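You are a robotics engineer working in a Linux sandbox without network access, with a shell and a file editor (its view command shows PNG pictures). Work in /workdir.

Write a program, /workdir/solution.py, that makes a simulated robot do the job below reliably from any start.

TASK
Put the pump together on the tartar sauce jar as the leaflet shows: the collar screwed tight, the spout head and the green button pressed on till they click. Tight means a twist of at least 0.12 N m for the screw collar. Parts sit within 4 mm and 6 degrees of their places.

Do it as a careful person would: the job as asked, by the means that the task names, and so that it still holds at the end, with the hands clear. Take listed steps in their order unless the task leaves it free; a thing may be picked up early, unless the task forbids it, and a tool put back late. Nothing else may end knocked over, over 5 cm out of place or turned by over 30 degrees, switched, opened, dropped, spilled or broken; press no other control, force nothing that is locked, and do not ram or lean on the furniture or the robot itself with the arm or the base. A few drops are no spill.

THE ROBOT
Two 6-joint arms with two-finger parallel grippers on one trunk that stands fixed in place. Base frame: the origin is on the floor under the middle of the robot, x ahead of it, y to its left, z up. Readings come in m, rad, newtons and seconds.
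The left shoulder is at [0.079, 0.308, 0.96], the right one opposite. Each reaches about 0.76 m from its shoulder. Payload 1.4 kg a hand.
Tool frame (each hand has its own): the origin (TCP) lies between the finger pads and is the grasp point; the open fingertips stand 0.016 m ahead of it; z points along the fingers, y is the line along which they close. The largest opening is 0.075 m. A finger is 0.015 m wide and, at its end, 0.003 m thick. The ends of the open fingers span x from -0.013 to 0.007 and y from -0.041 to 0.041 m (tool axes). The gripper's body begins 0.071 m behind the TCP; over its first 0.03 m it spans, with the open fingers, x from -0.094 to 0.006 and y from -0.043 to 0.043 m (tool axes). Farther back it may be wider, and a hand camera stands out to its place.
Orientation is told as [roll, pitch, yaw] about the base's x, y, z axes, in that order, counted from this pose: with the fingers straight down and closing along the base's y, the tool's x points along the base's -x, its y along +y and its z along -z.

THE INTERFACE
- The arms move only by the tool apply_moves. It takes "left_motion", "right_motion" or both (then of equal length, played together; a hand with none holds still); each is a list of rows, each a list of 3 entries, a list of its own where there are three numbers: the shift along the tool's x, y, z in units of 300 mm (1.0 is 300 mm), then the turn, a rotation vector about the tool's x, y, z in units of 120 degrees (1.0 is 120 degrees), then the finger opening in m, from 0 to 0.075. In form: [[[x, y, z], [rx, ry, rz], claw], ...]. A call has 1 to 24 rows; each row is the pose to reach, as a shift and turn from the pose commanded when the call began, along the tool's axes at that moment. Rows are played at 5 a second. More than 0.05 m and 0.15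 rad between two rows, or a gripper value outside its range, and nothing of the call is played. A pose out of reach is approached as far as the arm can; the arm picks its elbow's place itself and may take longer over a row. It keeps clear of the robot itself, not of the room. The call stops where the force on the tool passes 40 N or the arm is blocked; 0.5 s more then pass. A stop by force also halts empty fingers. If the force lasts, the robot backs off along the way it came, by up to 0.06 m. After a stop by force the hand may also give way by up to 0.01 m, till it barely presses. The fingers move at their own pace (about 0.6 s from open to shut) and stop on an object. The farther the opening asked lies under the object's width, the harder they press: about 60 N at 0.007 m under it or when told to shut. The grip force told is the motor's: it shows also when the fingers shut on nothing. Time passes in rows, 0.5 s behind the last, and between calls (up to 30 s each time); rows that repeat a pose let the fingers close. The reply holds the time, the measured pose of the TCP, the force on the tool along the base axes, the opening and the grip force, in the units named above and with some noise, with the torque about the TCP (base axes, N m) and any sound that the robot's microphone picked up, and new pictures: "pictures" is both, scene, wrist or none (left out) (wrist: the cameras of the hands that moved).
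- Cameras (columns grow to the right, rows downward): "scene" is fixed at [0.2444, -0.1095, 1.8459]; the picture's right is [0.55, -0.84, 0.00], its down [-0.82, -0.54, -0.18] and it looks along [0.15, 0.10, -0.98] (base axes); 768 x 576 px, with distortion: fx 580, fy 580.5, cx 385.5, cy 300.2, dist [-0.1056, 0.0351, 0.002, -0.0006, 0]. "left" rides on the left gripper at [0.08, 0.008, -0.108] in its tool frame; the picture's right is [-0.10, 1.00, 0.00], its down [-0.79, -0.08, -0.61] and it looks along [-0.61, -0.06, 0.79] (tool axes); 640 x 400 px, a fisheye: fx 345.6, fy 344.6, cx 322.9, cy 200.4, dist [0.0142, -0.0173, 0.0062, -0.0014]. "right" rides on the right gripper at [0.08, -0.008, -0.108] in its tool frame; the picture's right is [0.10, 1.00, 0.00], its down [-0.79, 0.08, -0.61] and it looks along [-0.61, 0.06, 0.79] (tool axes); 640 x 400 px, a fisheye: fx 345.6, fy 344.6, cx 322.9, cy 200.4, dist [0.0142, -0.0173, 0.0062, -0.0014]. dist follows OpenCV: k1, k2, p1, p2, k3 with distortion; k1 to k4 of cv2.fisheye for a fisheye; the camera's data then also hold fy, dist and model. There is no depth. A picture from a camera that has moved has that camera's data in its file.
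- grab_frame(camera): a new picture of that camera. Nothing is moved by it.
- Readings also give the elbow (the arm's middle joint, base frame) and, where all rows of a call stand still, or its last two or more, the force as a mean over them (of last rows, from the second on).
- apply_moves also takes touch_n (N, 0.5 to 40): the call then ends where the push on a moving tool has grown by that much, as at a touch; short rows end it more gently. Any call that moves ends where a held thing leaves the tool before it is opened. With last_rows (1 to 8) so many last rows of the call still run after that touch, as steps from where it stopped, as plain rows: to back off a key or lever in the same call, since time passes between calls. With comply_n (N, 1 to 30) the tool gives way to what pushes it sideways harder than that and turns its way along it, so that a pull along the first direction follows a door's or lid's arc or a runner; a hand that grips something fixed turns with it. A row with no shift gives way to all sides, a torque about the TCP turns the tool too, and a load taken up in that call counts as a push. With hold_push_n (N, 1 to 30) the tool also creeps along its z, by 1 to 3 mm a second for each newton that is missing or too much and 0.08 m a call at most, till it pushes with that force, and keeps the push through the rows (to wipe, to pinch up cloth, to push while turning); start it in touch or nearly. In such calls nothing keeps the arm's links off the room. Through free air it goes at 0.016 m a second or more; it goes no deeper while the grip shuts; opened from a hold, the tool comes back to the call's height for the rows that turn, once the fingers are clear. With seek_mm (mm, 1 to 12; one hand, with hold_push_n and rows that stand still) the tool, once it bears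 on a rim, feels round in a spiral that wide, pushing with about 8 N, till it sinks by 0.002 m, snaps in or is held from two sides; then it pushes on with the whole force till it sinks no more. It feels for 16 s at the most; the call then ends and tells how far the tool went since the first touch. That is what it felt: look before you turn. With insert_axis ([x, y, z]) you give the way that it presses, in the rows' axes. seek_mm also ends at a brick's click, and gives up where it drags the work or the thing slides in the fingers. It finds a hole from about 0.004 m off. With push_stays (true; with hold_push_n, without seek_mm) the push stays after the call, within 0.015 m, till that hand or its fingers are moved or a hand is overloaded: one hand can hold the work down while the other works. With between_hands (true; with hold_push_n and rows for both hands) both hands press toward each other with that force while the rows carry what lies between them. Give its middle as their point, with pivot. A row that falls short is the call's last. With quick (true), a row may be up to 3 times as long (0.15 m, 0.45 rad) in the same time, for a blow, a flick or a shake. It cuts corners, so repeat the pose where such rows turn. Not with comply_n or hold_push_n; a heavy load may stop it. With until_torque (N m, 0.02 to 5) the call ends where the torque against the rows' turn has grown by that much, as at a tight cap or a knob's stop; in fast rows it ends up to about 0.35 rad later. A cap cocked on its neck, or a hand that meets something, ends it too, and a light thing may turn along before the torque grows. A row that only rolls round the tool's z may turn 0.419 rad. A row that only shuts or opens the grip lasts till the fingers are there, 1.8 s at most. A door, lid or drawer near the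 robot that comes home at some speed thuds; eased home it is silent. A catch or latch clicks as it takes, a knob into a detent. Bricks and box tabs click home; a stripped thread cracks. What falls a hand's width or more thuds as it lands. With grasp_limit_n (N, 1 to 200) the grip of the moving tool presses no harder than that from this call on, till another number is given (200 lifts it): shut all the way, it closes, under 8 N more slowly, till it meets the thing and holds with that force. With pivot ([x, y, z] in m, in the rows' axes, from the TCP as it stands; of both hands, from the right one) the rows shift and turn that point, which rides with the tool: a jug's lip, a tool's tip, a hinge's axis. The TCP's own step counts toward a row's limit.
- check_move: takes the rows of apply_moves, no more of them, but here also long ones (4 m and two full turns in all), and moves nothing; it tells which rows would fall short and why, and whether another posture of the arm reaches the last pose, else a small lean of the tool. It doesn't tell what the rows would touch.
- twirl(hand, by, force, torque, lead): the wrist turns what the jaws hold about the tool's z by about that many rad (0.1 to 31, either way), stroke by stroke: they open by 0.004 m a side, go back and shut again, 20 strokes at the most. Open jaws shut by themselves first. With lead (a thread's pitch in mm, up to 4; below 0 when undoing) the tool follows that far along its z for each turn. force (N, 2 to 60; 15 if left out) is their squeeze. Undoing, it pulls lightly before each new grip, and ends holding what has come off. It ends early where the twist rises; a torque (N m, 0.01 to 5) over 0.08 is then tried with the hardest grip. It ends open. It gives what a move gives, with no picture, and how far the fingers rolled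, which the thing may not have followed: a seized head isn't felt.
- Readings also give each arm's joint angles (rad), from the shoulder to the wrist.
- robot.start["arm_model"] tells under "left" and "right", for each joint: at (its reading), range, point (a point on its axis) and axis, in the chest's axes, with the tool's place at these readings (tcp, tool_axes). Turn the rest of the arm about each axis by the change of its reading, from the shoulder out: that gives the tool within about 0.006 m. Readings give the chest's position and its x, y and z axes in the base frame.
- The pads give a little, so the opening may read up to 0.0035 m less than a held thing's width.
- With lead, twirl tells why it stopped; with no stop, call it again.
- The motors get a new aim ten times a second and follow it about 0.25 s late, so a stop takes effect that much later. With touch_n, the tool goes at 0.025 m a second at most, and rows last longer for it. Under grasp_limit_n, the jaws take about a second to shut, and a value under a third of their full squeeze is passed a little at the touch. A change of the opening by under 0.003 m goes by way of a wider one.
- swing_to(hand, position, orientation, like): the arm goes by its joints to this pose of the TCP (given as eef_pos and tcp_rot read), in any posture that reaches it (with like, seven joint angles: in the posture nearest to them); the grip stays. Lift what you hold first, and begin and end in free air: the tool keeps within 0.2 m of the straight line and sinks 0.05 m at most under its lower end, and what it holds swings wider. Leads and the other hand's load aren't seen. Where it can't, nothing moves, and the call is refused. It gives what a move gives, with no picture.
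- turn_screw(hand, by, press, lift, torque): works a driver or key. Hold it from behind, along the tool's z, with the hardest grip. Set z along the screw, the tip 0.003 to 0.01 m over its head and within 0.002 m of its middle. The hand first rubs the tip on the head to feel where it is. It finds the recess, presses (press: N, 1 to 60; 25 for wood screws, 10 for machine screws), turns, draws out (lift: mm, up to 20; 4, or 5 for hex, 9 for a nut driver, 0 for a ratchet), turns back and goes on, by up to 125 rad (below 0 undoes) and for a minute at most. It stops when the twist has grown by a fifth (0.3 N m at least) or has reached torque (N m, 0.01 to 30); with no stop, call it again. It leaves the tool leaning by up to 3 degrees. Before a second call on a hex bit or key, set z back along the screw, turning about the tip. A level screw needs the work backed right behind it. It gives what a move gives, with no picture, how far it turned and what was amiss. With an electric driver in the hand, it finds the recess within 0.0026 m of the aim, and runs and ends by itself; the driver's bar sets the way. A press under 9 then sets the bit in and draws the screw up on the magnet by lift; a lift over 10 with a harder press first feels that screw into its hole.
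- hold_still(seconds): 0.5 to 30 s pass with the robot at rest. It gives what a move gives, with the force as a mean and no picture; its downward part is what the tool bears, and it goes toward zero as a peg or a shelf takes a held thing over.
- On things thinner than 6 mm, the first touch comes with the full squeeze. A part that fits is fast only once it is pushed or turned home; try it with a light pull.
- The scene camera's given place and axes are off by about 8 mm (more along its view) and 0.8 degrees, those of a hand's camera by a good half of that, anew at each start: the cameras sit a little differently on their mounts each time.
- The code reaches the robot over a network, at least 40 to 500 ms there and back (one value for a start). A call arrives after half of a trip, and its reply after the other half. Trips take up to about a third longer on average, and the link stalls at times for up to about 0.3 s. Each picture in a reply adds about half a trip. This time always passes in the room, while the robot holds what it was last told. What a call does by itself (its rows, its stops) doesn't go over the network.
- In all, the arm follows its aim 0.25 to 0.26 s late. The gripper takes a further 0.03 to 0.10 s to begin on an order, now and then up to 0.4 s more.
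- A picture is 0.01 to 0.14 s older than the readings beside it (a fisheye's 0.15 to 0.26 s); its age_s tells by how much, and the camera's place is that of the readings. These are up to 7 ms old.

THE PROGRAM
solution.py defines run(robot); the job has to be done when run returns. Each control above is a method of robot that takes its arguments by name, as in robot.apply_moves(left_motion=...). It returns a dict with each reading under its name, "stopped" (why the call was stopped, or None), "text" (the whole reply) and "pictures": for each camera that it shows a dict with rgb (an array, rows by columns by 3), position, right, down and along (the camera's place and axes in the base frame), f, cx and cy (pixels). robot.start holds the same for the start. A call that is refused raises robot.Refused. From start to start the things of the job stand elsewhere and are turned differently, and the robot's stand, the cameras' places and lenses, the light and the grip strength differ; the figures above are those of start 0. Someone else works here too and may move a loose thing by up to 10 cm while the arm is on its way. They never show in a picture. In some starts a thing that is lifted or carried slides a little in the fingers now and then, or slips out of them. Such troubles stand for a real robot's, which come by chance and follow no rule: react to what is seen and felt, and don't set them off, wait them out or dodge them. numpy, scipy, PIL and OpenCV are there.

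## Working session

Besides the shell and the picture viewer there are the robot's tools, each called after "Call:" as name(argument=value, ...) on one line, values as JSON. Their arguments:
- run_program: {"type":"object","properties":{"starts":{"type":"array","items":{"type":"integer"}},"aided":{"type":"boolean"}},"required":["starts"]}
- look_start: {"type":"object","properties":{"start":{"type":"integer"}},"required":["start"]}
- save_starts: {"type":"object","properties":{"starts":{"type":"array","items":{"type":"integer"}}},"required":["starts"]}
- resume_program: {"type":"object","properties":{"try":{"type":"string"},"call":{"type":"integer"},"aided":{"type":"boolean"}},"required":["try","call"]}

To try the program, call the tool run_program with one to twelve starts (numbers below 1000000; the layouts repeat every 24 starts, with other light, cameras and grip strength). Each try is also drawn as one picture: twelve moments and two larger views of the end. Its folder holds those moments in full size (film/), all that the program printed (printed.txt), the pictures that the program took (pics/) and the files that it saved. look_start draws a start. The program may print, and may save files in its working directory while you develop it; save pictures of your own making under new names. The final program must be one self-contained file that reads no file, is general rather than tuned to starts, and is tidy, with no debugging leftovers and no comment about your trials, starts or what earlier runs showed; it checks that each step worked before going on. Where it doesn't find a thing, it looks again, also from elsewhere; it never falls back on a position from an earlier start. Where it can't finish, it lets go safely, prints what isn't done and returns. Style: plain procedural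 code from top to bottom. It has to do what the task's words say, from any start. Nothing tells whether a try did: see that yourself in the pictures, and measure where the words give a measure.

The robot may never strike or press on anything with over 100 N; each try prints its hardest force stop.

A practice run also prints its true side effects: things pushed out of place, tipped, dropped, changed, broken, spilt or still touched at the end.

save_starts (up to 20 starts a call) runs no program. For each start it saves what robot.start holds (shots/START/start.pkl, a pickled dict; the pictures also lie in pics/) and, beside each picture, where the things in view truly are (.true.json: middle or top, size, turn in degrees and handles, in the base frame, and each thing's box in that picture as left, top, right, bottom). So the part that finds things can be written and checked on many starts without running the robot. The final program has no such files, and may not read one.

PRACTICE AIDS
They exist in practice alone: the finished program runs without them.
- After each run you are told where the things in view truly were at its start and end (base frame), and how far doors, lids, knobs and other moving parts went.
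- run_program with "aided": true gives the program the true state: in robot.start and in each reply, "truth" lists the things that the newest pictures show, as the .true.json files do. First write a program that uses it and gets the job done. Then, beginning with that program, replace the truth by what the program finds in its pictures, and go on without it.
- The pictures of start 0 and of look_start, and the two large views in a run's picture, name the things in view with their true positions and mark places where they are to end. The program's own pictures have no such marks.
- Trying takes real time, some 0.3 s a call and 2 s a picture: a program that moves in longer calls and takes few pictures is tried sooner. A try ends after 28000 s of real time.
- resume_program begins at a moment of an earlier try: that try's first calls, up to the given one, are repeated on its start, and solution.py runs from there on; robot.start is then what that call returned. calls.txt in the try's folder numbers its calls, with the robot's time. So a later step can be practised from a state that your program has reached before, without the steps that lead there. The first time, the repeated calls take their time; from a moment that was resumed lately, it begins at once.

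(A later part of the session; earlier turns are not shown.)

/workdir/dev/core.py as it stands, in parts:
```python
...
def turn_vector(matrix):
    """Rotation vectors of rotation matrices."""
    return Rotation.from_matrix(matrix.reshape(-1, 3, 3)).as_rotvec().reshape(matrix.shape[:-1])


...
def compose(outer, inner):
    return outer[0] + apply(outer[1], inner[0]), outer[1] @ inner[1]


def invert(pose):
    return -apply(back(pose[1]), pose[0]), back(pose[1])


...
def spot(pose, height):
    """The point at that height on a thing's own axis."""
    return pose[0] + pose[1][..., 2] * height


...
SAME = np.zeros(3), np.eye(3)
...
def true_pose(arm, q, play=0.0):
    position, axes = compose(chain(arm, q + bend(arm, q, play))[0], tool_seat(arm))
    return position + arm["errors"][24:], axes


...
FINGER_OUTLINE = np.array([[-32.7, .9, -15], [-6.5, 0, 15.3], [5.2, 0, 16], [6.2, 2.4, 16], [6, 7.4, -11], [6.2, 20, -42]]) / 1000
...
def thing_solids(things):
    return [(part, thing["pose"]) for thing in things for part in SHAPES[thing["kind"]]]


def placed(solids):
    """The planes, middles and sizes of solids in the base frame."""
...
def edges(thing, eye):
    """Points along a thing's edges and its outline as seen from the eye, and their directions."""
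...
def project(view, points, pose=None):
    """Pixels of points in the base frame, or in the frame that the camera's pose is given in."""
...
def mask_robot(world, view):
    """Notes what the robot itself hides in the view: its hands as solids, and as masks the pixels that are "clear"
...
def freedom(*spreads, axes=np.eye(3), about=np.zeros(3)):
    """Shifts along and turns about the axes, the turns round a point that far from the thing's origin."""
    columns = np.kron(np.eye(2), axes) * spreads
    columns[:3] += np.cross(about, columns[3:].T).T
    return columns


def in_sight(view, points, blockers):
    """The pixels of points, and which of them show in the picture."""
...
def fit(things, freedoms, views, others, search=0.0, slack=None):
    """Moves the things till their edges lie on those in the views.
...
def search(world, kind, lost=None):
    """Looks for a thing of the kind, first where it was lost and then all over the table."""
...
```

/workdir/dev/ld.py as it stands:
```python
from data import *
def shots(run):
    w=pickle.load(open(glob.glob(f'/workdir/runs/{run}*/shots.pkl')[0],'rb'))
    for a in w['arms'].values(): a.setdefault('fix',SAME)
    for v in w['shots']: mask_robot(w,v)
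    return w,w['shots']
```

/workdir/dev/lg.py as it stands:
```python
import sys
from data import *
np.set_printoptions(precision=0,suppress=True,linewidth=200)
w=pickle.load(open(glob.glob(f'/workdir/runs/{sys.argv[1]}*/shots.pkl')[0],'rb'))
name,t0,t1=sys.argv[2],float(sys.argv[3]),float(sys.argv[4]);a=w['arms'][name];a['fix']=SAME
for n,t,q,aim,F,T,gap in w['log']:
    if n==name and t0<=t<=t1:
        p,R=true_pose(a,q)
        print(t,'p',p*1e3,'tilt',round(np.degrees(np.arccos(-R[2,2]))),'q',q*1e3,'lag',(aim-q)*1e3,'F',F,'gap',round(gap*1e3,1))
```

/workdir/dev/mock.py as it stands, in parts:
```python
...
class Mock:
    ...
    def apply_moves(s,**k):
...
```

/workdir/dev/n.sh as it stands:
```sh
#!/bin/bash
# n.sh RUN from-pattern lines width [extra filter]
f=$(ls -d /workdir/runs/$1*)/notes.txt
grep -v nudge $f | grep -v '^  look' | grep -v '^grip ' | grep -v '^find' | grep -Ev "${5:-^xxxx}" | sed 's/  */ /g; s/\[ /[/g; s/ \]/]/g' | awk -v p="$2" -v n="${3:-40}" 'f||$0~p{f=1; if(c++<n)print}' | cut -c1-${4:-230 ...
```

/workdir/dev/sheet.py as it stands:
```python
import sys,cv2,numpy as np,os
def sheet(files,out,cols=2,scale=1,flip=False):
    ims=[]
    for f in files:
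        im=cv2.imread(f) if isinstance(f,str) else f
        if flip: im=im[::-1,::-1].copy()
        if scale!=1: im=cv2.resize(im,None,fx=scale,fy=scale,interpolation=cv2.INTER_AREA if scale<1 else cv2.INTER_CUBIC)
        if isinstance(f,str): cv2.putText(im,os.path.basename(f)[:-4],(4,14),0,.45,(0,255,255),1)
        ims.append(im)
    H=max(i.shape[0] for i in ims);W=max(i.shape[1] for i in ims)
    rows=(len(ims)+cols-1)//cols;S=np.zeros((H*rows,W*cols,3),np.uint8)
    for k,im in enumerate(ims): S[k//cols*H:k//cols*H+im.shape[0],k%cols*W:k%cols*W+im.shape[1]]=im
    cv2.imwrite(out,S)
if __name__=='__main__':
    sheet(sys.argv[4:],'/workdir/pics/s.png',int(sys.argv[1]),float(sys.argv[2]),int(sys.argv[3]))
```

```bash
cd /workdir && grep -E 'heard|stopped|reach' runs/022_start51/texts.txt | sed 's/[a-z]* joints allow a turn about the tool.s z of: [^]]*\]//g' | cut -c1-330;  dev/n.sh 022_start51 'set down button' 22 170 'settled|^  drag';  dev/n.sh 022_start51 'SEAT spout' 30 170 "settled|truth ..'jar|^measure"
```

```text
39 apply_moves 122.3 {} [2]  | heard: thud
289 apply_moves 707.2 {'until_torque': 0.2} [14]  | stopped in row 10 (left hand): the torque grew by the amount asked; the commanded pose is now the measured one
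346 apply_moves 841.5 {} [5]  | stops so far: 1, the hardest at 40 N | stopped in row 3 (right hand): the force on the tool passed its limit at 40 N (the readings are from after the stop); the commanded pose is now the measured one
439 apply_moves 1018.6 {} [3]  | heard: snap | stops so far: 1, the hardest at 40 N
443 apply_moves 1024.1 {} [3]  | stops so far: 2, the hardest at 40 N | stopped in row 3 (right hand): the arm was blocked; the commanded pose is now the measured one
set down button [0.85 0.07 0.77 4.06 -5.09 1.39] [-0.8 -1.1 6.6]
HEARD 122.3 ['heard: thud']
DRAG left 31 [0.68 1.38] [0.62 0.04 0.74] [0.44 0.05 0.74]
travel left 1 spare 0.002 ends [35. 25.78] rows 13
sight jar left score 0.4383 116 moved [-0.25 0.3 -0. -0.95 -2.09 4.82] view [0.04 -0.05 0.05 0.27 0.76 -0.09] []
 truth [('jar', [0.626, 0.049, 0.802], [0.74, 0.865], 0, 85.0)]
reached jar [1.25 -1.06 0.47 1.49 -20.82 5.03] F [1.9 -0.9 -0.8]
sight jar left score 0.4449 112 moved [5.08 -0.2 0.12 -0.11 -0.28 -2.3] view [0.51 1.21 -0.45 -1.08 -0.82 1.41] [('pump board', 0.38, 26), ('spout board', 0.26, 10), ('li
 truth [('jar', [0.443, 0.046, 0.802], [0.74, 0.865], 0, 82.0)]
jar goal [0.43 0.04 0.74] from [0.43 0.04 0.74] 0.2973 0.455 0.507
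CHECKPOINT drawing_the_jar_near call 64 t 164.4 cpu 71.1883
FETCH lid 1.5391 left shift inf
travel left 0 spare 0.0047 ends [24.45 35.] rows 9
sight lid left score 0.4713 114 moved [-0.61 0.36 -0. 0.06 -1.71 1.69] view [-0.48 0.1 0.31 0.01 0.15 0.81] [('pump board', 0.37, 11), ('spring', 0.25, 8)]
 truth [('lid', [0.643, 0.205, 0.765], [0.748, 0.783], 0, 72.0)]
reached lid [-0.85 0.16 -0.92 -16.45 -0.2 -4.2] F [6.8 -1.5 -0.7]
gripped lid 0.0425 [-1.78 -0.41 -1.11 -17.07 1.66 -4.3] F [0.1 -0.3 0.2]
CHECKPOINT lid_taken call 73 t 183.5 cpu 72.7476
travel right 0 spare 0.01 ends [25.06 35.] rows 19
travel left 4 spare 0.002 ends [27.7 21.95] rows 21
watch right 0.6 0.2 0.28 2.8719
travel right 0 spare 0.01 ends [35. 35.] rows 21
SEAT spout 0.2071 [-1. 0.17 -4.63 -35.37 -15.81 -32.5] height 216.3706
CHECKPOINT setting_the_spout_in call 449 t 1039.5 cpu 166.1359
travel right 0 spare 0.0014 ends [9.1 35.] rows 26
FETCH button 1.0803 left shift inf
travel left 84 spare 0.002 ends [35. 11.59] rows 16
sight button left score 0.0525 40 moved [-0.7 0.14 -0. 0.01 0.04 -0.] view [1.69 -1.32 0.36 7.59 2.1 7.49] [('spout board', 0.45, 93), ('jar', 0.35, 94), ('lid', 0.35, 58
 truth [('button', [0.253, -0.53, 0.019], [-0.003, 0.041], 90, -78.0)]
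SETBACK the button isn't where it was
watch left -1.6 0.9 0.26 -1.7086
travel left 32 spare 0.002 ends [25.56 19.15] rows 22
watch left 0.0 1.1 0.26 -1.5585
travel left 6 spare 0.0002 ends [19.71 16.8] rows 21
travel left 8 spare 0.0006 ends [22.09 35.] rows 34
watch right -0.2 0.9 0.26 -1.8538
travel right 0 spare 0.0013 ends [35. 35.] rows 18
watch right 1.6 0.9 0.26 -1.855
travel right 0 spare 0.0029 ends [35. 32.71] rows 18
travel right 0 spare 0.01 ends [33.91 35.] rows 19
FETCH button 0.8196 left shift inf
travel left 0 spare 0.01 ends [35. 35.] rows 12
sight button left score 0.003 39 moved [-0.03 -0.02 -0. -0. 0. 0.] view [0.09 0.05 0.1 0.22 -0.16 -0.11] []
 truth [('button', [0.253, -0.53, 0.019], [-0.003, 0.041], 90, -78.0)]
SETBACK the button isn't where it was
watch left -0.2 0.9 0.26 -1.8611
travel left 0 spare 0.01 ends [35. 35.] rows 16
watch left 1.6 0.9 0.26 -1.8767
travel left 0 spare 0.01 ends [35. 35.] rows 18
travel left 0 spare 0.01 ends [35. 35.] rows 13
watch left -1.0 0.9 0.26 -1.8587
travel left 0 spare 0.01 ends [35. 35.] rows 13
```

```bash
cd /workdir && grep -E 'heard|stopped|reach' runs/022_start52/texts.txt | sed 's/[a-z]* joints allow a turn about the tool.s z of: [^]]*\]//g' | cut -c1-230;  dev/n.sh 022_start52 'setting_the_barrel' 62 190 "settled|truth ..'jar|^measure|^travel"; sed -n 34,41p runs/022_start51/texts.txt | cut -c1-60; cd dev; timeout 100 python3 lg.py 022_start51 right 113 126 | sed 's/  */ /g; s/\.\([] ]\)/\1/g'
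```

```text
83 apply_moves 208.1 {} [2]  | heard: thud
105 apply_moves 249.7 {} [2]  | heard: thud
CHECKPOINT setting_the_barrel_in call 66 t 163.9 cpu 68.3072
FETCH ball 0.661 left shift inf
sight ball left score 0.3124 20 moved [-0.82 -4.06 -0. 0.01 -0.01 0.] view [-1.13 -0.16 -0.44 2.86 -0.71 1.35] [('pump board', 0.43, 143), ('jar', 0.4, 29)]
 truth [('ball', [0.355, 0.31, 0.747], [0.736, 0.758], 146, 106.0)]
reached ball [-0.75 -0.17 -0.44 -1.46 -0.82 4.8] F [-0.6 0.8 5.2]
gripped ball 0.0127 [-1.63 -0.26 -0.77 0.84 3.59 2.68] F [-0.6 0.5 5.1]
CHECKPOINT ball_taken call 73 t 179.1 cpu 69.8261
watch right 1.6 0.2 0.28 3.0363
line up ball 0 [0.89 0.78 -17.58 0.49 -14.44 0.05] height 23.1203
line up ball 1 [0.12 0.58 -1.18 6.88 3.91 0.02] height 6.7197
touched ball [-0.54 -0.34 -2. -4.18 2.82 -2.56] F [-2. 0.8 1.]
HEARD 208.1 ['heard: thud']
watch left 1.2 1.57 0.18 2.1262
PEEK 20
 truth [('spring', [0.499, 0.433, 0.783], [0.748, 0.818], 0, -157.0)]
CHECKPOINT setting_the_ball_in call 86 t 215.0 cpu 75.0953
FETCH spring 0.909 left shift inf
sight spring left score 0.4922 48 moved [1.03 -0.74 0.01 -0.46 0.24 -0.] view [0.11 -0.03 0.55 0.22 -1.03 -0.64] [('pump board', 0.5, 58)]
 truth [('spring', [0.499, 0.433, 0.783], [0.748, 0.818], 0, -157.0)]
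reached spring [-0.78 -0.6 0.52 -1.11 -8.04 0.07] F [4.6 0.6 -0.2]
gripped spring 0.0215 [-0.91 -0.57 0.6 -1.17 -7.97 -1.05] F [4.1 0.8 0.2]
CHECKPOINT spring_taken call 94 t 230.9 cpu 76.9624
watch right 1.4 0.2 0.28 3.2389
line up spring 0 [2.77 -1.35 -13.92 -14.05 -5.34 -0.08] height 19.4682
line up spring 1 [0.03 -0.87 -0.29 -1.96 8.79 -0.14] height 5.8306
dipped spring [-2.14 1.47 -14.01 18.4 22.77 -0.77] F [-2. 0.7 -0.1]
 lowered spring 31.3625 [-0.96 -0.51 -1.4 1.59 1.72 2.49] F [4.4 -2.6 1.1] [-4.01 -25.27 8.58 -10.71 -8.91 -11.56]
 lowered spring 21.9607 [-0.35 -0.66 -0.56 2.64 1.68 -6.15] F [0.2 -0.3 0.8] [-3.61 17.74 12.72 -12.35 13.66 -4.19]
touched spring [-0.35 -0.66 5.4 2.64 1.68 -6.15] F [0.2 -0.3 0.8]
HEARD 249.7 ['heard: thud']
watch left 1.2 1.57 0.18 2.1079
PEEK 26
 truth [('spring', [0.428, 0.123, 0.787], [0.752, 0.822], 0, 156.0)]
CHECKPOINT setting_the_spring_in call 108 t 256.6 cpu 81.1046
FETCH plunger 1.9637 left shift inf
sight plunger left score 0.4786 32 moved [0.82 -0.26 0.01 -0.31 0.51 -0.] view [-0.13 0.04 -0.43 0.4 0.66 0.] []
 truth [('plunger', [0.575, -0.06, 0.801], [0.748, 0.853], 0, -90.0)]
reached plunger [0.06 0.62 -1.65 -5.33 -6.97 4.6] F [-2.3 1.9 1.5]
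gripped plunger 0.0108 [1.28 -0.52 -0.99 -8.17 -13.47 -6.07] F [-2.1 1.2 0.8]
CHECKPOINT plunger_taken call 119 t 281.3 cpu 82.4528
watch right 1.6 0.2 0.28 2.9085
line up plunger 0 [3.66 3.72 -16.64 -2.86 -6.91 0.02] height 22.2036
line up plunger 1 [0.37 0.26 -1.2 10.15 -0.66 0.11] height 6.7708
dipped plunger [-3.05 1.37 -16.76 10.93 40.61 -2.25] F [-1.6 0.5 0.3]
 lowered plunger 27.2725 [-0.29 2.44 -1.45 2.2 3.29 5.28] F [3.4 -0.9 0.7] [4.18 -19.9 9.82 -24.81 14.55 9.68]
 lowered plunger 17.8258 [0.77 1.57 -2.77 4.17 4.29 3.74] F [-0.5 0.4 -0.3] [3.28 13.1 11.06 -21.35 -8.71 -10.86]
touched plunger [-0.8 2.15 -4.72 10.36 14.35 4.09] F [-0.1 0.2 0.5]
SEAT plunger 0.135 [-0.34 1.62 -0.36 -23.57 -25.77 -0.25] height 124.6381
SETBACK the plunger isn't at its place
watch left -1.4 0.9 0.26 -1.8583
watch left -0.2 0.7 0.26 -0.7002
watch right 0.2 0.7 0.26 -0.9515
watch right 1.4 0.7 0.26 -1.3145
watch left -1.0 0.9 0.26 -1.8734
watch left 0.8 0.9 0.26 -1.8498
watch right 0.8 0.7 0.36 0.9836
watch right 1.0 0.7 0.36 1.3037
watch left -1.4 0.7 0.36 -0.1272
watch left -0.8 0.7 0.36 1.2826
watch right -0.8 0.9 0.26 -1.8583
watch right 1.0 0.9 0.26 -1.8777
watch left -1.6 0.9 0.26 -1.8663
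34 apply_moves 112.7 {} [7] right joints allow a turn about 
35 apply_moves 115.0 {} [7] right joints allow a turn about 
36 apply_moves 116.0 {'pictures': 'wrist'} [1] right joints 
37 apply_moves 118.3 {} [5] right joints allow a turn about 
38 apply_moves 119.9 {} [4] right joints allow a turn about 
39 apply_moves 122.3 {} [2] right joints allow a turn about 
40 apply_moves 124.9 {} [9] right joints allow a turn about 
41 apply_moves 128.8 {} [14] left joints allow a turn about 
115.0 p [324 -72 794] tilt 8 q [ 671 525 1920 558 1654 903] lag [ -3 -30 13 -19 -8 -11] F [ 2 3 -2] gap 37.0
116.0 p [324 -72 794] tilt 8 q [ 670 525 1921 554 1653 901] lag [ -2 -30 12 -15 -7 -8] F [ 2 2 -1] gap 37.0
118.3 p [329 -69 764] tilt 10 q [ 678 588 1967 408 1673 905] lag [ 5 17 15 -20 12 12] F [0 0 2] gap 37.0
119.9 p [327 -70 757] tilt 10 q [ 678 607 1970 400 1675 906] lag [ 4 32 12 -11 11 11] F [-1 -1 7] gap 37.0
122.3 p [327 -71 758] tilt 10 q [ 676 603 1970 402 1673 904] lag [ 7 36 12 -13 13 14] F [-0 -0 0] gap 53.1
124.9 p [327 -72 803] tilt 10 q [ 672 495 1925 559 1672 901] lag [ -3 -27 -11 8 -10 -9] F [-0 0 -2] gap 53.1
```

```bash
cd /workdir && cat > dev/tr.py <<'E'
import sys,re,glob
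f=glob.glob(f'/workdir/runs/{sys.argv[1]}*/notes.txt')[0];kinds=sys.argv[2].split(',');last={};t=None;ctx=''
for l in open(f):
    m=re.search(r' t ([\d.]+)',l)
    if m and l.startswith('  look'): t=m[1]
    if l.startswith(('CHECKP','SETBACK','HEARD','STOPPED')): print(l.strip()[:70])
    if l.startswith('   truth'):
        for k,c,z,tilt,yaw in eval(l[9:]):
            if k in kinds and (k not in last or max(abs(a-b) for a,b in zip(c,last[k]))>float(sys.argv[3] if len(sys.argv)>3 else .004)): print('   ',t,k,c,z,tilt,yaw);last[k]=c
E
python3 dev/tr.py 022_start52 lid,barrel,jar,spring,ball; dev/n.sh 022_start52 'ball_taken' 8 400 "settled|truth ..'jar|^travel"
```

```text
CHECKPOINT looking_the_table_over call 12 t 33.5 cpu 54.2697
CHECKPOINT finding_all_parts call 12 t 33.5 cpu 54.2697
CHECKPOINT drawing_the_jar_near call 12 t 33.5 cpu 54.9392
    67.0 lid [0.625, 0.344, 0.765] [0.748, 0.783] 0 -12.0
CHECKPOINT lid_taken call 19 t 76.6 cpu 56.2735
    86.9 jar [0.427, 0.124, 0.802] [0.74, 0.865] 0 19.0
    86.9 lid [0.422, 0.13, 0.893] [0.872, 0.913] 2 -71.0
    86.9 barrel [0.481, 0.361, 0.815] [0.748, 0.882] 0 126.0
    96.9 lid [0.428, 0.123, 0.885] [0.866, 0.904] 1 -71.0
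    105.0 lid [0.427, 0.123, 0.875] [0.858, 0.893] 0 -71.0
CHECKPOINT setting_the_lid_in call 36 t 105.0 cpu 60.9848
CHECKPOINT barrel_taken call 43 t 122.0 cpu 62.518
    128.3 barrel [0.432, 0.123, 0.978] [0.911, 1.046] 1 75.0
    136.0 barrel [0.426, 0.123, 0.962] [0.894, 1.03] 2 77.0
    158.2 barrel [0.427, 0.124, 0.842] [0.775, 0.909] 0 78.0
    163.9 ball [0.355, 0.31, 0.747] [0.736, 0.758] 146 106.0
    163.9 spring [0.499, 0.433, 0.783] [0.748, 0.818] 0 -157.0
CHECKPOINT setting_the_barrel_in call 66 t 163.9 cpu 68.3072
CHECKPOINT ball_taken call 73 t 179.1 cpu 69.8261
    193.9 ball [0.428, 0.125, 0.938] [0.927, 0.949] 146 66.0
    199.6 ball [0.429, 0.125, 0.921] [0.91, 0.932] 148 67.0
HEARD 208.1 ['heard: thud']
CHECKPOINT setting_the_ball_in call 86 t 215.0 cpu 75.0953
CHECKPOINT spring_taken call 94 t 230.9 cpu 76.9624
    237.6 barrel [0.466, 0.226, 0.798] [0.738, 0.858] 124 -108.0
    237.6 spring [0.425, 0.125, 0.962] [0.927, 0.997] 0 154.0
    242.9 spring [0.427, 0.124, 0.947] [0.912, 0.983] 1 157.0
HEARD 249.7 ['heard: thud']
    256.6 spring [0.428, 0.123, 0.787] [0.752, 0.822] 0 156.0
CHECKPOINT setting_the_spring_in call 108 t 256.6 cpu 81.1046
CHECKPOINT plunger_taken call 119 t 281.3 cpu 82.4528
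SETBACK the plunger isn't at its place
SETBACK the plunger can't be found
SETBACK the plunger can't be found
CHECKPOINT ball_taken call 73 t 179.1 cpu 69.8261
watch right 1.6 0.2 0.28 3.0363
measure ball 0.24/23 [0. 0. 0. 0. 0. 0.] jar 0.32/47 [0.37 0.19 -0.1 0.01 0.09 -0.94] lid 0.44/221 [0.1 0.43 0.19 0.7 0.07 1.43] barrel 0.34/165 [0.06 0.21 0.06 -1.55 0.74 -0.] left 0.00/0 [-0.03 0.44 0.52 -0.19 0.09 0.24] right 0.00/0 [1.71 0.1 0.78 -8.93 -5.09 -1.71]
line up ball 0 [0.89 0.78 -17.58 0.49 -14.44 0.05] height 23.1203
measure ball 0.29/24 [0. 0. 0. 0. 0. 0.] jar 0.31/47 [0. 0.01 -0.01 0. 0. -0.11] lid 0.46/222 [0.01 0.04 0.02 0.07 0.02 0.08] barrel 0.35/154 [0.01 -0.02 0.02 0.19 0.09 -0.] left 0.00/0 [0.06 0.43 0.03 0.33 -0.11 0.42] right 0.00/0 [0.2 0.55 0.78 -3.72 -1.39 1.07]
line up ball 1 [0.12 0.58 -1.18 6.88 3.91 0.02] height 6.7197
touched ball [-0.54 -0.34 -2. -4.18 2.82 -2.56] F [-2. 0.8 1.]
HEARD 208.1 ['heard: thud']
```

View /workdir/runs/022_start52/film.png

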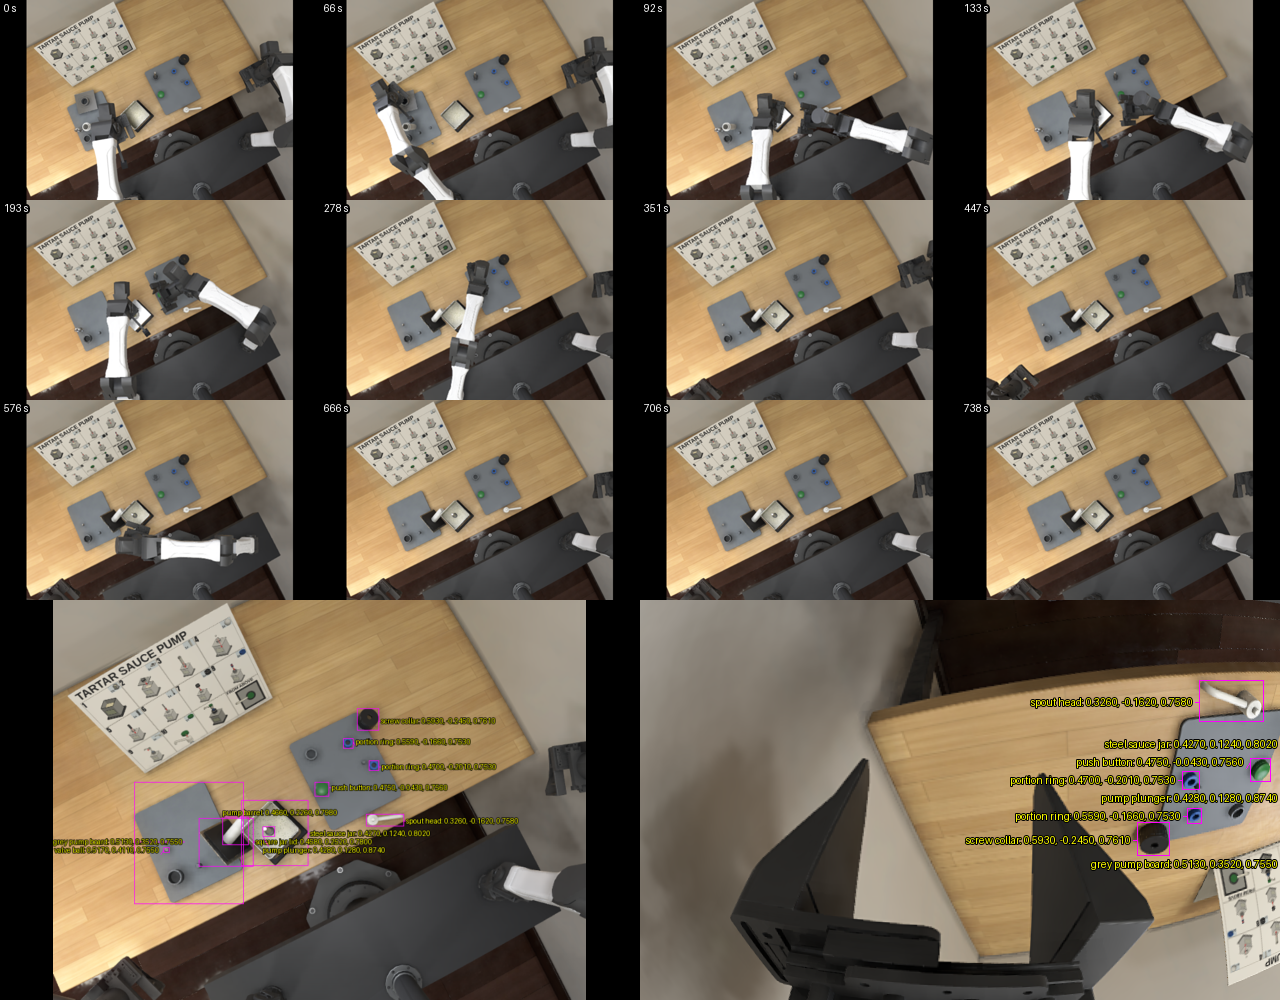

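```bash
cd /workdir/dev && timeout 200 python3 - <<'E'
from ld import *
from sheet import sheet
ims=[]
for run,idx in (('022_start52',[18,20,21,22]),):
    w,vs=shots(run)
    for i in idx:
        im=vs[i]['rgb'][...,::-1].copy(); cv2.putText(im,f"{i} {vs[i]['t']}",(10,30),0,.8,(0,0,255),2); ims.append(im)
cv2.imwrite('/workdir/pics/s.png',np.vstack([np.hstack(ims[:2]),np.hstack(ims[2:])]))
E
timeout 100 python3 lg.py 022_start52 left 199 238 | sed 's/  */ /g; s/\.\([] ]\)/\1/g'
```

```text
199.6 p [417 129 932] tilt 9 q [ 420 484 1385 1096 1652 791] lag [ -2 -24 6 -7 -9 0] F [ 4 -2 1] gap 12.7
202.3 p [416 130 922] tilt 8 q [ 421 509 1389 1092 1652 789] lag [-2 22 1 -3 -9 2] F [-2 1 1] gap 12.7
208.1 p [417 129 921] tilt 8 q [ 421 514 1387 1092 1652 790] lag [-2 17 4 -3 -9 1] F [-2 2 2] gap 16.0
210.5 p [416 129 966] tilt 8 q [ 423 507 1215 1266 1655 789] lag [ 2 24 -26 19 12 2] F [-4 2 -2] gap 16.0
214.2 p [453 165 977] tilt 21 q [ 106 590 1163 1358 1203 1312] lag [ 11 58 17 34 -56 14] F [-2 3 7] gap 16.0
215.0 p [453 165 976] tilt 21 q [ 105 597 1157 1365 1198 1312] lag [ 12 52 23 27 -52 14] F [-3 3 6] gap 16.1
219.7 p [482 436 861] tilt 16 q [-297 679 1358 888 1782 920] lag [ 0 20 6 -6 12 -11] F [ 0 -1 2] gap 46.1
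220.5 p [483 436 861] tilt 16 q [-298 679 1360 885 1781 917] lag [ 1 20 4 -2 13 -8] F [0 0 2] gap 46.1
223.2 p [485 436 819] tilt 16 q [-295 725 1455 728 1781 916] lag [ 4 15 17 -18 15 -7] F [0 0 2] gap 46.1
224.1 p [483 436 812] tilt 16 q [-295 733 1470 713 1784 915] lag [ 3 23 3 -3 12 -5] F [-1 -0 2] gap 46.1
225.1 p [484 436 816] tilt 16 q [-294 723 1474 709 1784 915] lag [ 2 -25 -1 1 12 -5] F [ 5 1 -0] gap 46.1
227.1 p [484 436 816] tilt 16 q [-294 722 1475 709 1784 913] lag [ 3 -25 -2 1 12 -4] F [4 1 0] gap 21.5
228.7 p [482 434 828] tilt 15 q [-298 704 1451 760 1771 915] lag [ -1 -29 -22 18 -7 -5] F [ 0 0 -2] gap 21.5
230.9 p [479 434 867] tilt 15 q [-298 661 1363 903 1775 915] lag [ -1 -29 -19 11 12 -5] F [ 0 0 -2] gap 21.5
235.0 p [413 130 996] tilt 16 q [ 467 403 1247 1240 1755 804] lag [ 2 -19 -4 -7 -6 -8] F [ 3 -1 2] gap 21.6
236.8 p [413 130 996] tilt 16 q [ 467 402 1249 1238 1756 802] lag [ 1 -17 -5 -4 -6 -7] F [ 3 -2 1] gap 21.6
237.6 p [413 130 996] tilt 16 q [ 467 402 1249 1238 1756 802] lag [ 1 -17 -5 -4 -6 -7] F [ 2 -1 2] gap 21.6
```

```bash
cd /workdir && cp solution.py /tmp/sol_job.py && cat > solution.py <<'E'
def tr(r, name):
    return [(t["centre"], t["foot_top_z"], t["tilt"]) for t in r.get("truth", []) if name in t["name"]]
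def run(robot):
    s = robot.start
    hand, name = ("left", "barrel") if s["t"] > 123 else ("right", "button")
    r = robot.grab_frame(camera=hand); print("first", tr(r, name), s[hand + "_gripper_width"])
    steps = [0] if hand == "left" else [.0531]
    for op in steps:
        r = robot.apply_moves(**{hand + "_motion": [[[0, 0, 0], [0, 0, 0], op]] * 2}, pictures="both", **({"grasp_limit_n": 30} if op == 0 else {}))
        print(op, r["t"], r[hand + "_gripper_width"], tr(r, name), [l for l in r["text"].split("\n") if "heard" in l])
E
```

```text
(no output)
```

Call:
resume_program(try="022_start53", call=41, aided=true)

```text
start 53: the program ran to its end; ended at 128 s after 2 calls; force stops 0; side effects: pump barrel on the floor; picture: runs/023_start53/film.png
truly, at the start (base frame, m): steel sauce jar middle [0.442, 0.081, 0.802], turned -79.0 degrees; square jar lid middle [0.565, 0.32, 0.765], turned -87.0 degrees; pump barrel middle [0.347, 0.409, 0.807], turned -162.0 degrees; valve ball middle [0.51, 0.434, 0.755], turned 131.0 degrees; pump spring middle [0.619, 0.13, 0.775], turned -9.0 degrees; pump plunger middle [0.575, -0.06, 0.801], turned -90.0 degrees; portion ring middle [0.634, -0.024, 0.752], turned -34.0 degrees; portion ring middle [0.335, 0.052, 0.745], turned -71.0 degrees; screw collar middle [0.644, -0.088, 0.761], turned 75.0 degrees; spout head middle [0.49, -0.141, 0.766], turned -90.0 degrees; push button middle [0.441, -0.242, 0.754], turned -145.0 degrees; grey spout board middle [0.495, -0.125, 0.75], turned -90.0 degrees; grey pump board middle [0.545, 0.359, 0.755], turned -97.0 degrees
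truly, at the end (base frame, m): steel sauce jar middle [0.442, 0.081, 0.802], turned -79.0 degrees; square jar lid middle [0.443, 0.08, 0.879], turned -80.0 degrees; valve ball middle [0.51, 0.434, 0.755], turned 131.0 degrees; pump spring middle [0.619, 0.13, 0.775], turned -9.0 degrees; pump plunger middle [0.575, -0.06, 0.801], turned -90.0 degrees; portion ring middle [0.634, -0.024, 0.752], turned -34.0 degrees; portion ring middle [0.335, 0.052, 0.745], turned -71.0 degrees; screw collar middle [0.644, -0.088, 0.761], turned 75.0 degrees; spout head middle [0.49, -0.141, 0.766], turned -90.0 degrees; grey spout board middle [0.495, -0.125, 0.75], turned -90.0 degrees; grey pump board middle [0.545, 0.359, 0.755], turned -97.0 degrees; sauce pump leaflet middle [0.836, 0.137, 0.873], turned -91.0 degrees
first [([0.347, 0.409, 0.807], [0.74, 0.874], 0)] 0.0661
0 127.3 0.0 [([-0.092, 0.455, 0.018], [-0.009, 0.046], 87)] ['heard: thud, thud']
```

```bash
ls /workdir/runs/023*/ /workdir/runs/023*/pics
```

```text
/workdir/runs/023_start53/:
calls.txt
film
film.png
pics
printed.txt
solution.py

/workdir/runs/023_start53/pics:
057_left.json
057_left.png
058_left.json
058_left.png
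058_scene.json
058_scene.png
```

```bash
cd /workdir && python3 -c "
import cv2
im=cv2.imread('runs/023_start53/pics/057_left.png');cv2.imwrite('pics/s.png',cv2.resize(im[40:300,150:500],None,fx=3,fy=3,interpolation=cv2.INTER_CUBIC))"
```

```text
(no output)
```

View /workdir/pics/s.png

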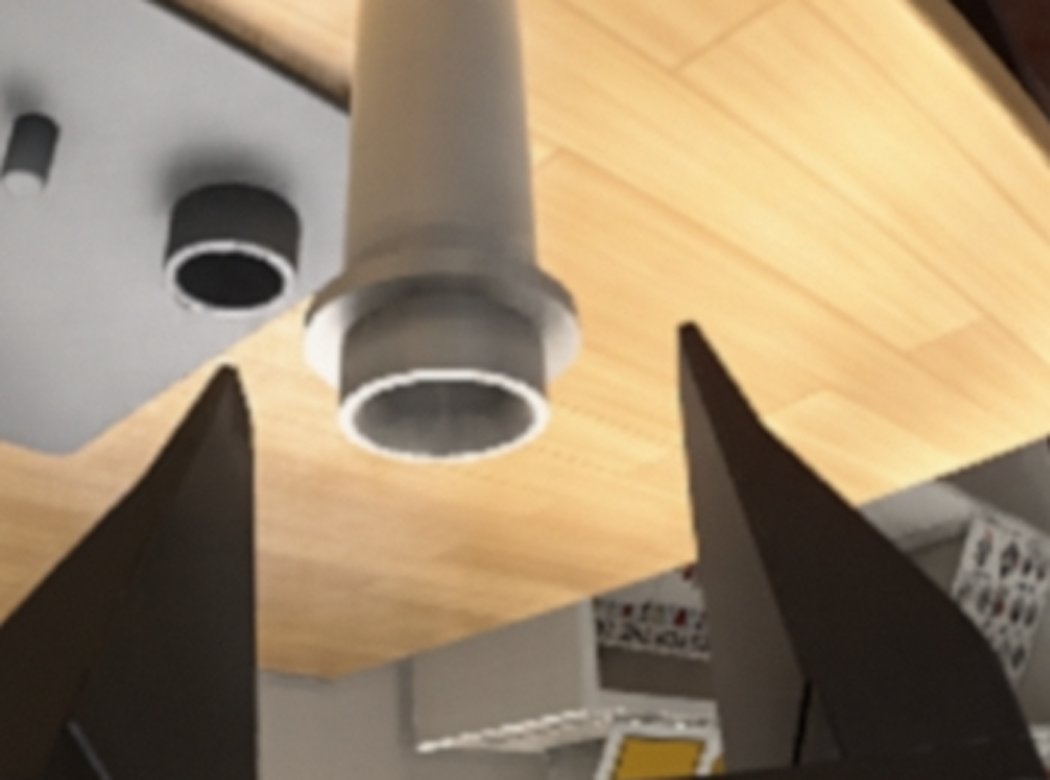

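```bash
cd /workdir && cat > solution.py <<'E'
import numpy as np
def tr(r, name):
    return [(t["centre"], t["tilt"]) for t in r.get("truth", []) if name in t["name"]]
def run(robot):
    hand, name = "left", "barrel"
    def go(op, dz=0, n=2, **k):
        r = robot.apply_moves(left_motion=[[[dz * .5 / 300, 0, dz * .866 / 300], [0, 0, 0], op]] * n, **k)
        if "pictures" in k: print(op, dz, k.get("grasp_limit_n"), r["t"], "z", r["left_eef_pos"][2], r[hand + "_gripper_width"], r["left_gripper_force"], tr(r, name), [l for l in r["text"].split("\n") if "heard" in l])
        return r
    for dz in (0, 1, 1, 1, 1, -5, -2, -2, -2, -2):
        if dz: go(.066, dz)
        r = go(0, grasp_limit_n=6, pictures="wrist")
        if r["left_gripper_width"] < .01: return
        r = go(0, grasp_limit_n=30, pictures="wrist")
        if r["left_gripper_width"] < .01: return
        go(.066)
E
```

```text
(no output)
```

Call:
resume_program(try="022_start53", call=41, aided=true)

```text
start 53: the program ran to its end; ended at 129 s after 1 calls; force stops 0; side effects: none; picture: runs/024_start53/film.png
truly, at the start (base frame, m): steel sauce jar middle [0.442, 0.081, 0.802], turned -79.0 degrees; square jar lid middle [0.565, 0.32, 0.765], turned -87.0 degrees; pump barrel middle [0.347, 0.409, 0.807], turned -162.0 degrees; valve ball middle [0.51, 0.434, 0.755], turned 131.0 degrees; pump spring middle [0.619, 0.13, 0.775], turned -9.0 degrees; pump plunger middle [0.575, -0.06, 0.801], turned -90.0 degrees; portion ring middle [0.634, -0.024, 0.752], turned -34.0 degrees; portion ring middle [0.335, 0.052, 0.745], turned -71.0 degrees; screw collar middle [0.644, -0.088, 0.761], turned 75.0 degrees; spout head middle [0.49, -0.141, 0.766], turned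 -90.0 degrees; push button middle [0.441, -0.242, 0.754], turned -145.0 degrees; grey spout board middle [0.495, -0.125, 0.75], turned -90.0 degrees; grey pump board middle [0.545, 0.359, 0.755], turned -97.0 degrees
truly, at the end (base frame, m): steel sauce jar middle [0.442, 0.081, 0.802], turned -79.0 degrees; square jar lid middle [0.443, 0.08, 0.879], turned -80.0 degrees; pump barrel middle [0.396, 0.467, 0.758], turned 148.0 degrees; valve ball middle [0.51, 0.434, 0.755], turned 131.0 degrees; pump spring middle [0.619, 0.13, 0.775], turned -9.0 degrees; pump plunger middle [0.575, -0.06, 0.801], turned -90.0 degrees; portion ring middle [0.634, -0.024, 0.752], turned -34.0 degrees; portion ring middle [0.335, 0.052, 0.745], turned -71.0 degrees; screw collar middle [0.644, -0.088, 0.761], turned 75.0 degrees; spout head middle [0.49, -0.141, 0.766], turned -90.0 degrees; grey spout board middle [0.495, -0.125, 0.75], turned -90.0 degrees; grey pump board middle [0.545, 0.359, 0.755], turned -97.0 degrees; sauce pump leaflet middle [0.836, 0.137, 0.873], turned -91.0 degrees
0 0 6 128.6 z 0.8727 0.0001 5.4 [([0.396, 0.467, 0.758], 87)] []
```

```bash
cd /workdir/dev && cat > t53.py <<'E'
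from ld import *
import json
from PIL import Image
np.set_printoptions(precision=1)
w,vs=shots('022_start53')
a=w['arms']['left'];v=vs[9]
b=[t for t in v['fitted'] if t['kind']=='barrel'][0]
tool=compose(v['pose'],invert(a['camera']))
print('camera',a['camera'][0]*1e3)
L=[l for l in w['log'] if l[0]=='left' and 121<l[1]<130]
a['fix']=SAME
base=true_pose(a,v['q'],v['play']);a['fix']=compose(invert(base),tool);print('fix',a['fix'][0]*1e3,turn_vector(a['fix'][1])*1e3)
for n,t,q,aim,F,T,gap in L:
    P=true_pose(a,q,np.tanh((aim-q)/.005));print(t,'head in tool',compose(invert(P),(spot(b['pose'],.1332),np.eye(3)))[0]*1e3,q*1e3,(aim-q)*1e3)
    if t==126.0: P0=P
n=dict(v,rgb=np.array(Image.open('/workdir/runs/023_start53/pics/057_left.png').convert('RGB')),pose=compose(P0,a['camera']),gap=.0661)
n['arms']=dict(v['arms'],left=(v['q'],.0661));mask_robot(w,n)
b2=dict(b)
for k in range(2): fit([b2],[freedom(.005,.005,.005,.003,.003,0)],[n],[],.012)
print(b2['score'],(b2['pose'][0]-b['pose'][0])*1e3,'head in tool',compose(invert(P0),(spot(b2['pose'],.1332),np.eye(3)))[0]*1e3)
im=cv2.resize(n['rgb'][...,::-1],None,fx=3,fy=3,interpolation=cv2.INTER_CUBIC)
for t,c in ((b,(255,0,0)),(b2,(0,0,255))):
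    pts,_=edges(t,n['pose'][0]); px,sh=in_sight(n,pts,placed(thing_solids([t])+n['solids']))
    for q in px[sh]: cv2.circle(im,tuple(np.round((q+.5)*3-.5).astype(int)),2,c,-1)
for side in (-1,1):
    o=(FINGER_OUTLINE+[0,.0661/2,0])*[1,side,1]
    cv2.polylines(im,[np.round((project(n,o,a['camera'])+.5)*3-.5).astype(np.int32)],False,(0,255,0),1)
cv2.imwrite('/workdir/pics/s.png',im[120:900,450:1500])
E
timeout 100 python3 t53.py; grep fingers ../runs/022_start*/notes.txt | grep -v missed | grep -v slipped | sed 's/  */ /g' | cut -c14-120
```

```text
camera [  81.3   16.7 -115.5]
fix [-1.4  0.6 -0.8] [2.6 2.1 0.4]
121.2 head in tool [28.1  2.7 54.7] [-286.3  -92.2 2146.9  648.9 1811.9  500.8] [ -3.9 -20.   19.9 -19.   -7.6  -7.8]
122.1 head in tool [28.6  2.8 54.5] [-287.   -92.1 2146.8  646.9 1810.3  497.9] [ -3.2 -20.1  20.  -16.9  -6.   -4.9]
124.9 head in tool [ 2.6 -1.8 14.9] [-279.6  -29.8 2287.9  455.5 1831.7  510.9] [  5.4   4.1  17.7 -22.    8.6   4.3]
126.0 head in tool [-2.4 -1.  11.5] [-279.2  -21.3 2300.2  442.6 1818.7  507.9] [  5.1  19.6   5.4 -12.8  -5.5 -10.3]
129.6 head in tool [-4.7 -0.1 10.2] [-276.1  -13.1 2299.5  444.5 1818.4  508.5] [  1.9  11.5   6.2 -14.7  -5.2 -10.9]
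0.3787458513872781 [-0.1 -1.7  1.7] head in tool [-2.  -1.9  9.3]
tart48/notes.txt:fingers left [-0.01 -4.43 1.77 3.4 7.96 -9.03] px 0.1091
tart48/notes.txt:fingers right [-4.01 3.7 10.99 -4.59 -3.86 7.06] px 0.1093
tart49/notes.txt:fingers left [-5.86 -5.84 0.43 1.31 1.62 3.72] px 0.1458
tart49/notes.txt:fingers right [-0.49 0.62 -5.36 -8.27 7.86 2.03] px 0.1279
tart50/notes.txt:fingers left [ 1.95 -1.03 0.07 -1.09 3.16 2.12] px 0.1015
tart50/notes.txt:fingers right [-4.39 -1.9 -2.92 -1.94 -2.82 1.75] px 0.1398
tart51/notes.txt:fingers left [ 2.03 -3.55 -7.43 2.9 -7.67 0.22] px 0.1146
tart51/notes.txt:fingers right [ 1.63 -0.74 -4.51 -4.21 5.02 3.68] px 0.1135
tart52/notes.txt:fingers left [-0.3 1.73 2.38 -5.39 3.32 1.78] px 0.1416
tart52/notes.txt:fingers right [ 4.16 3.87 -2.32 -4.61 3.24 -3.31] px 0.0982
tart53/notes.txt:fingers left [ 1.27 8.2 -7.25 -6.54 -4.08 1.02] px 0.115
tart53/notes.txt:fingers right [ -5.91 2.95 6.41 -10.94 -4.71 -5.92] px 0.1491
tart54/notes.txt:fingers left [-7.93 -1.74 7.99 1.35 -1.33 0.72] px 0.1549
tart54/notes.txt:fingers right [ 5.36 -5.16 2.1 -4.07 5.23 -1.3 ] px 0.1128
tart55/notes.txt:fingers left [-0.46 -0.63 -3.11 -4.16 -0.65 -0.22] px 0.1251
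tart55/notes.txt:fingers right [ 3.9 -3.4 -1.91 -2.07 -2.16 3.52] px 0.0839
tart56/notes.txt:fingers left [ 5.1 1.91 -7.28 7.13 2.89 -6.64] px 0.1128
tart56/notes.txt:fingers right [ -6.28 0.12 8.78 -17.89 -0.77 2.06] px 0.1604
tart57/notes.txt:fingers left [ 1.27 0.33 -0.17 -2.52 1.1 -3.39] px 0.1245
tart57/notes.txt:fingers right [-2.61 3.27 2.82 0.52 2.89 2.28] px 0.1542
tart58/notes.txt:fingers left [ 2.19 -3.33 -3.86 1.62 -0.67 -9.71] px 0.1182
tart58/notes.txt:fingers right [ 0.96 0.28 3.15 -1.87 -9.9 -3.29] px 0.1148
tart59/notes.txt:fingers left [ 2.23 4.38 -1.61 -3.46 6.37 4.39] px 0.0981
tart59/notes.txt:fingers right [ 4.2 3.7 2.57 -3.38 -3.16 -2.69] px 0.1125
```

View /workdir/pics/s.png

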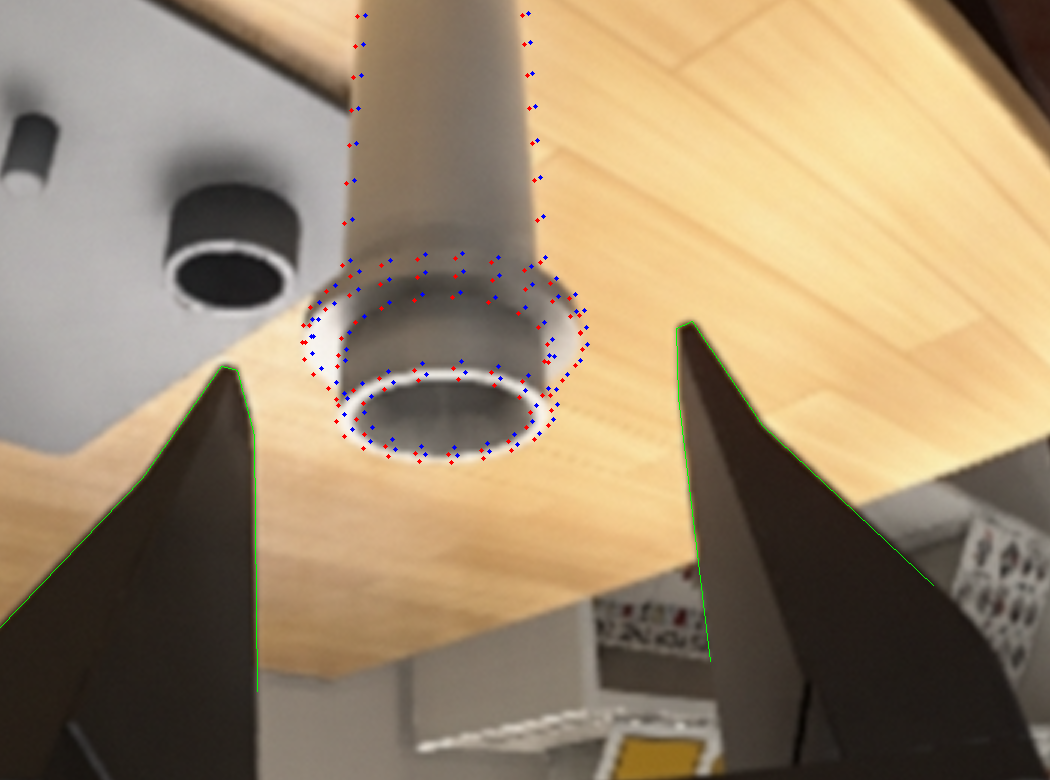

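```bash
cd /workdir && cat > solution.py <<'E'
import numpy as np
def tr(r, name):
    return [(t["centre"], t["tilt"]) for t in r.get("truth", []) if name in t["name"]]
def run(robot):
    hand, name = "left", "barrel"
    p0 = np.array(robot.start["left_eef_pos"])
    def go(op, dz=0, n=2, **k):
        r = robot.apply_moves(left_motion=[[[dz * .5 / 300, 0, dz * .866 / 300], [0, 0, 0], op]] * n, **k)
        if "pictures" in k: print(dz, k.get("grasp_limit_n"), "p", np.round((r["left_eef_pos"] - p0) * 1e3, 1), r[hand + "_gripper_width"], tr(r, name), [l for l in r["text"].split("\n") if "heard" in l])
        return r
    for dz in (-14, 6, 2, 2, 2, 2, 2, 2, 2, 2):
        if dz: go(.066, dz)
        r = go(0, grasp_limit_n=30, pictures="wrist")
        if r["left_gripper_width"] < .01 and not tr(r, name)[0][1] < 5: return
        go(.066)
E
```

```text
(no output)
```

Call:
resume_program(try="022_start53", call=41, aided=true)

```text
start 53: the program ran to its end; ended at 154 s after 17 calls; force stops 0; side effects: pump barrel on the floor; picture: runs/025_start53/film.png
truly, at the start (base frame, m): steel sauce jar middle [0.442, 0.081, 0.802], turned -79.0 degrees; square jar lid middle [0.565, 0.32, 0.765], turned -87.0 degrees; pump barrel middle [0.347, 0.409, 0.807], turned -162.0 degrees; valve ball middle [0.51, 0.434, 0.755], turned 131.0 degrees; pump spring middle [0.619, 0.13, 0.775], turned -9.0 degrees; pump plunger middle [0.575, -0.06, 0.801], turned -90.0 degrees; portion ring middle [0.634, -0.024, 0.752], turned -34.0 degrees; portion ring middle [0.335, 0.052, 0.745], turned -71.0 degrees; screw collar middle [0.644, -0.088, 0.761], turned 75.0 degrees; spout head middle [0.49, -0.141, 0.766], turned -90.0 degrees; push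 button middle [0.441, -0.242, 0.754], turned -145.0 degrees; grey spout board middle [0.495, -0.125, 0.75], turned -90.0 degrees; grey pump board middle [0.545, 0.359, 0.755], turned -97.0 degrees
truly, at the end (base frame, m): steel sauce jar middle [0.442, 0.081, 0.802], turned -79.0 degrees; square jar lid middle [0.443, 0.08, 0.879], turned -80.0 degrees; valve ball middle [0.51, 0.434, 0.755], turned 131.0 degrees; pump spring middle [0.619, 0.13, 0.775], turned -9.0 degrees; pump plunger middle [0.575, -0.06, 0.801], turned -90.0 degrees; portion ring middle [0.634, -0.024, 0.752], turned -34.0 degrees; portion ring middle [0.335, 0.052, 0.745], turned -71.0 degrees; screw collar middle [0.644, -0.088, 0.761], turned 75.0 degrees; spout head middle [0.49, -0.141, 0.766], turned -90.0 degrees; grey spout board middle [0.495, -0.125, 0.75], turned -90.0 degrees; grey pump board middle [0.545, 0.359, 0.755], turned -97.0 degrees; sauce pump leaflet middle [0.836, 0.137, 0.873], turned -91.0 degrees
0 30 p [-2.6 -1.9  2.7] 0.0304 [([0.346, 0.409, 0.807], 1)] []
0 30 p [-1.2 -2.2  2.9] 0.0304 [([0.346, 0.409, 0.807], 0)] []
0 30 p [-0.1 -1.9  3. ] 0.0301 [([0.347, 0.408, 0.807], 0)] []
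0 30 p [ 2.2 -1.4  1.9] 0.0305 [([0.347, 0.408, 0.807], 1)] []
0 30 p [ 2.4 -1.4  0.2] 0.0303 [([0.347, 0.408, 0.807], 1)] []
0 30 p [ 1.8 -1.5 -1.5] 0.0001 [([0.021, 0.364, 0.018], 87)] ['heard: thud, thud, thud']
```

```bash
cd /workdir && python3 - <<'E'
s=open('solution.py').read()
s=s.replace("(-14, 6, 2, 2, 2, 2, 2, 2, 2, 2)","(-14, -2, -2, -1.5, -1.5, 38, 2, 2, -16, -1.5, -1.5, -1.5)")
open('solution.py','w').write(s)
E
```

```text
(no output)
```

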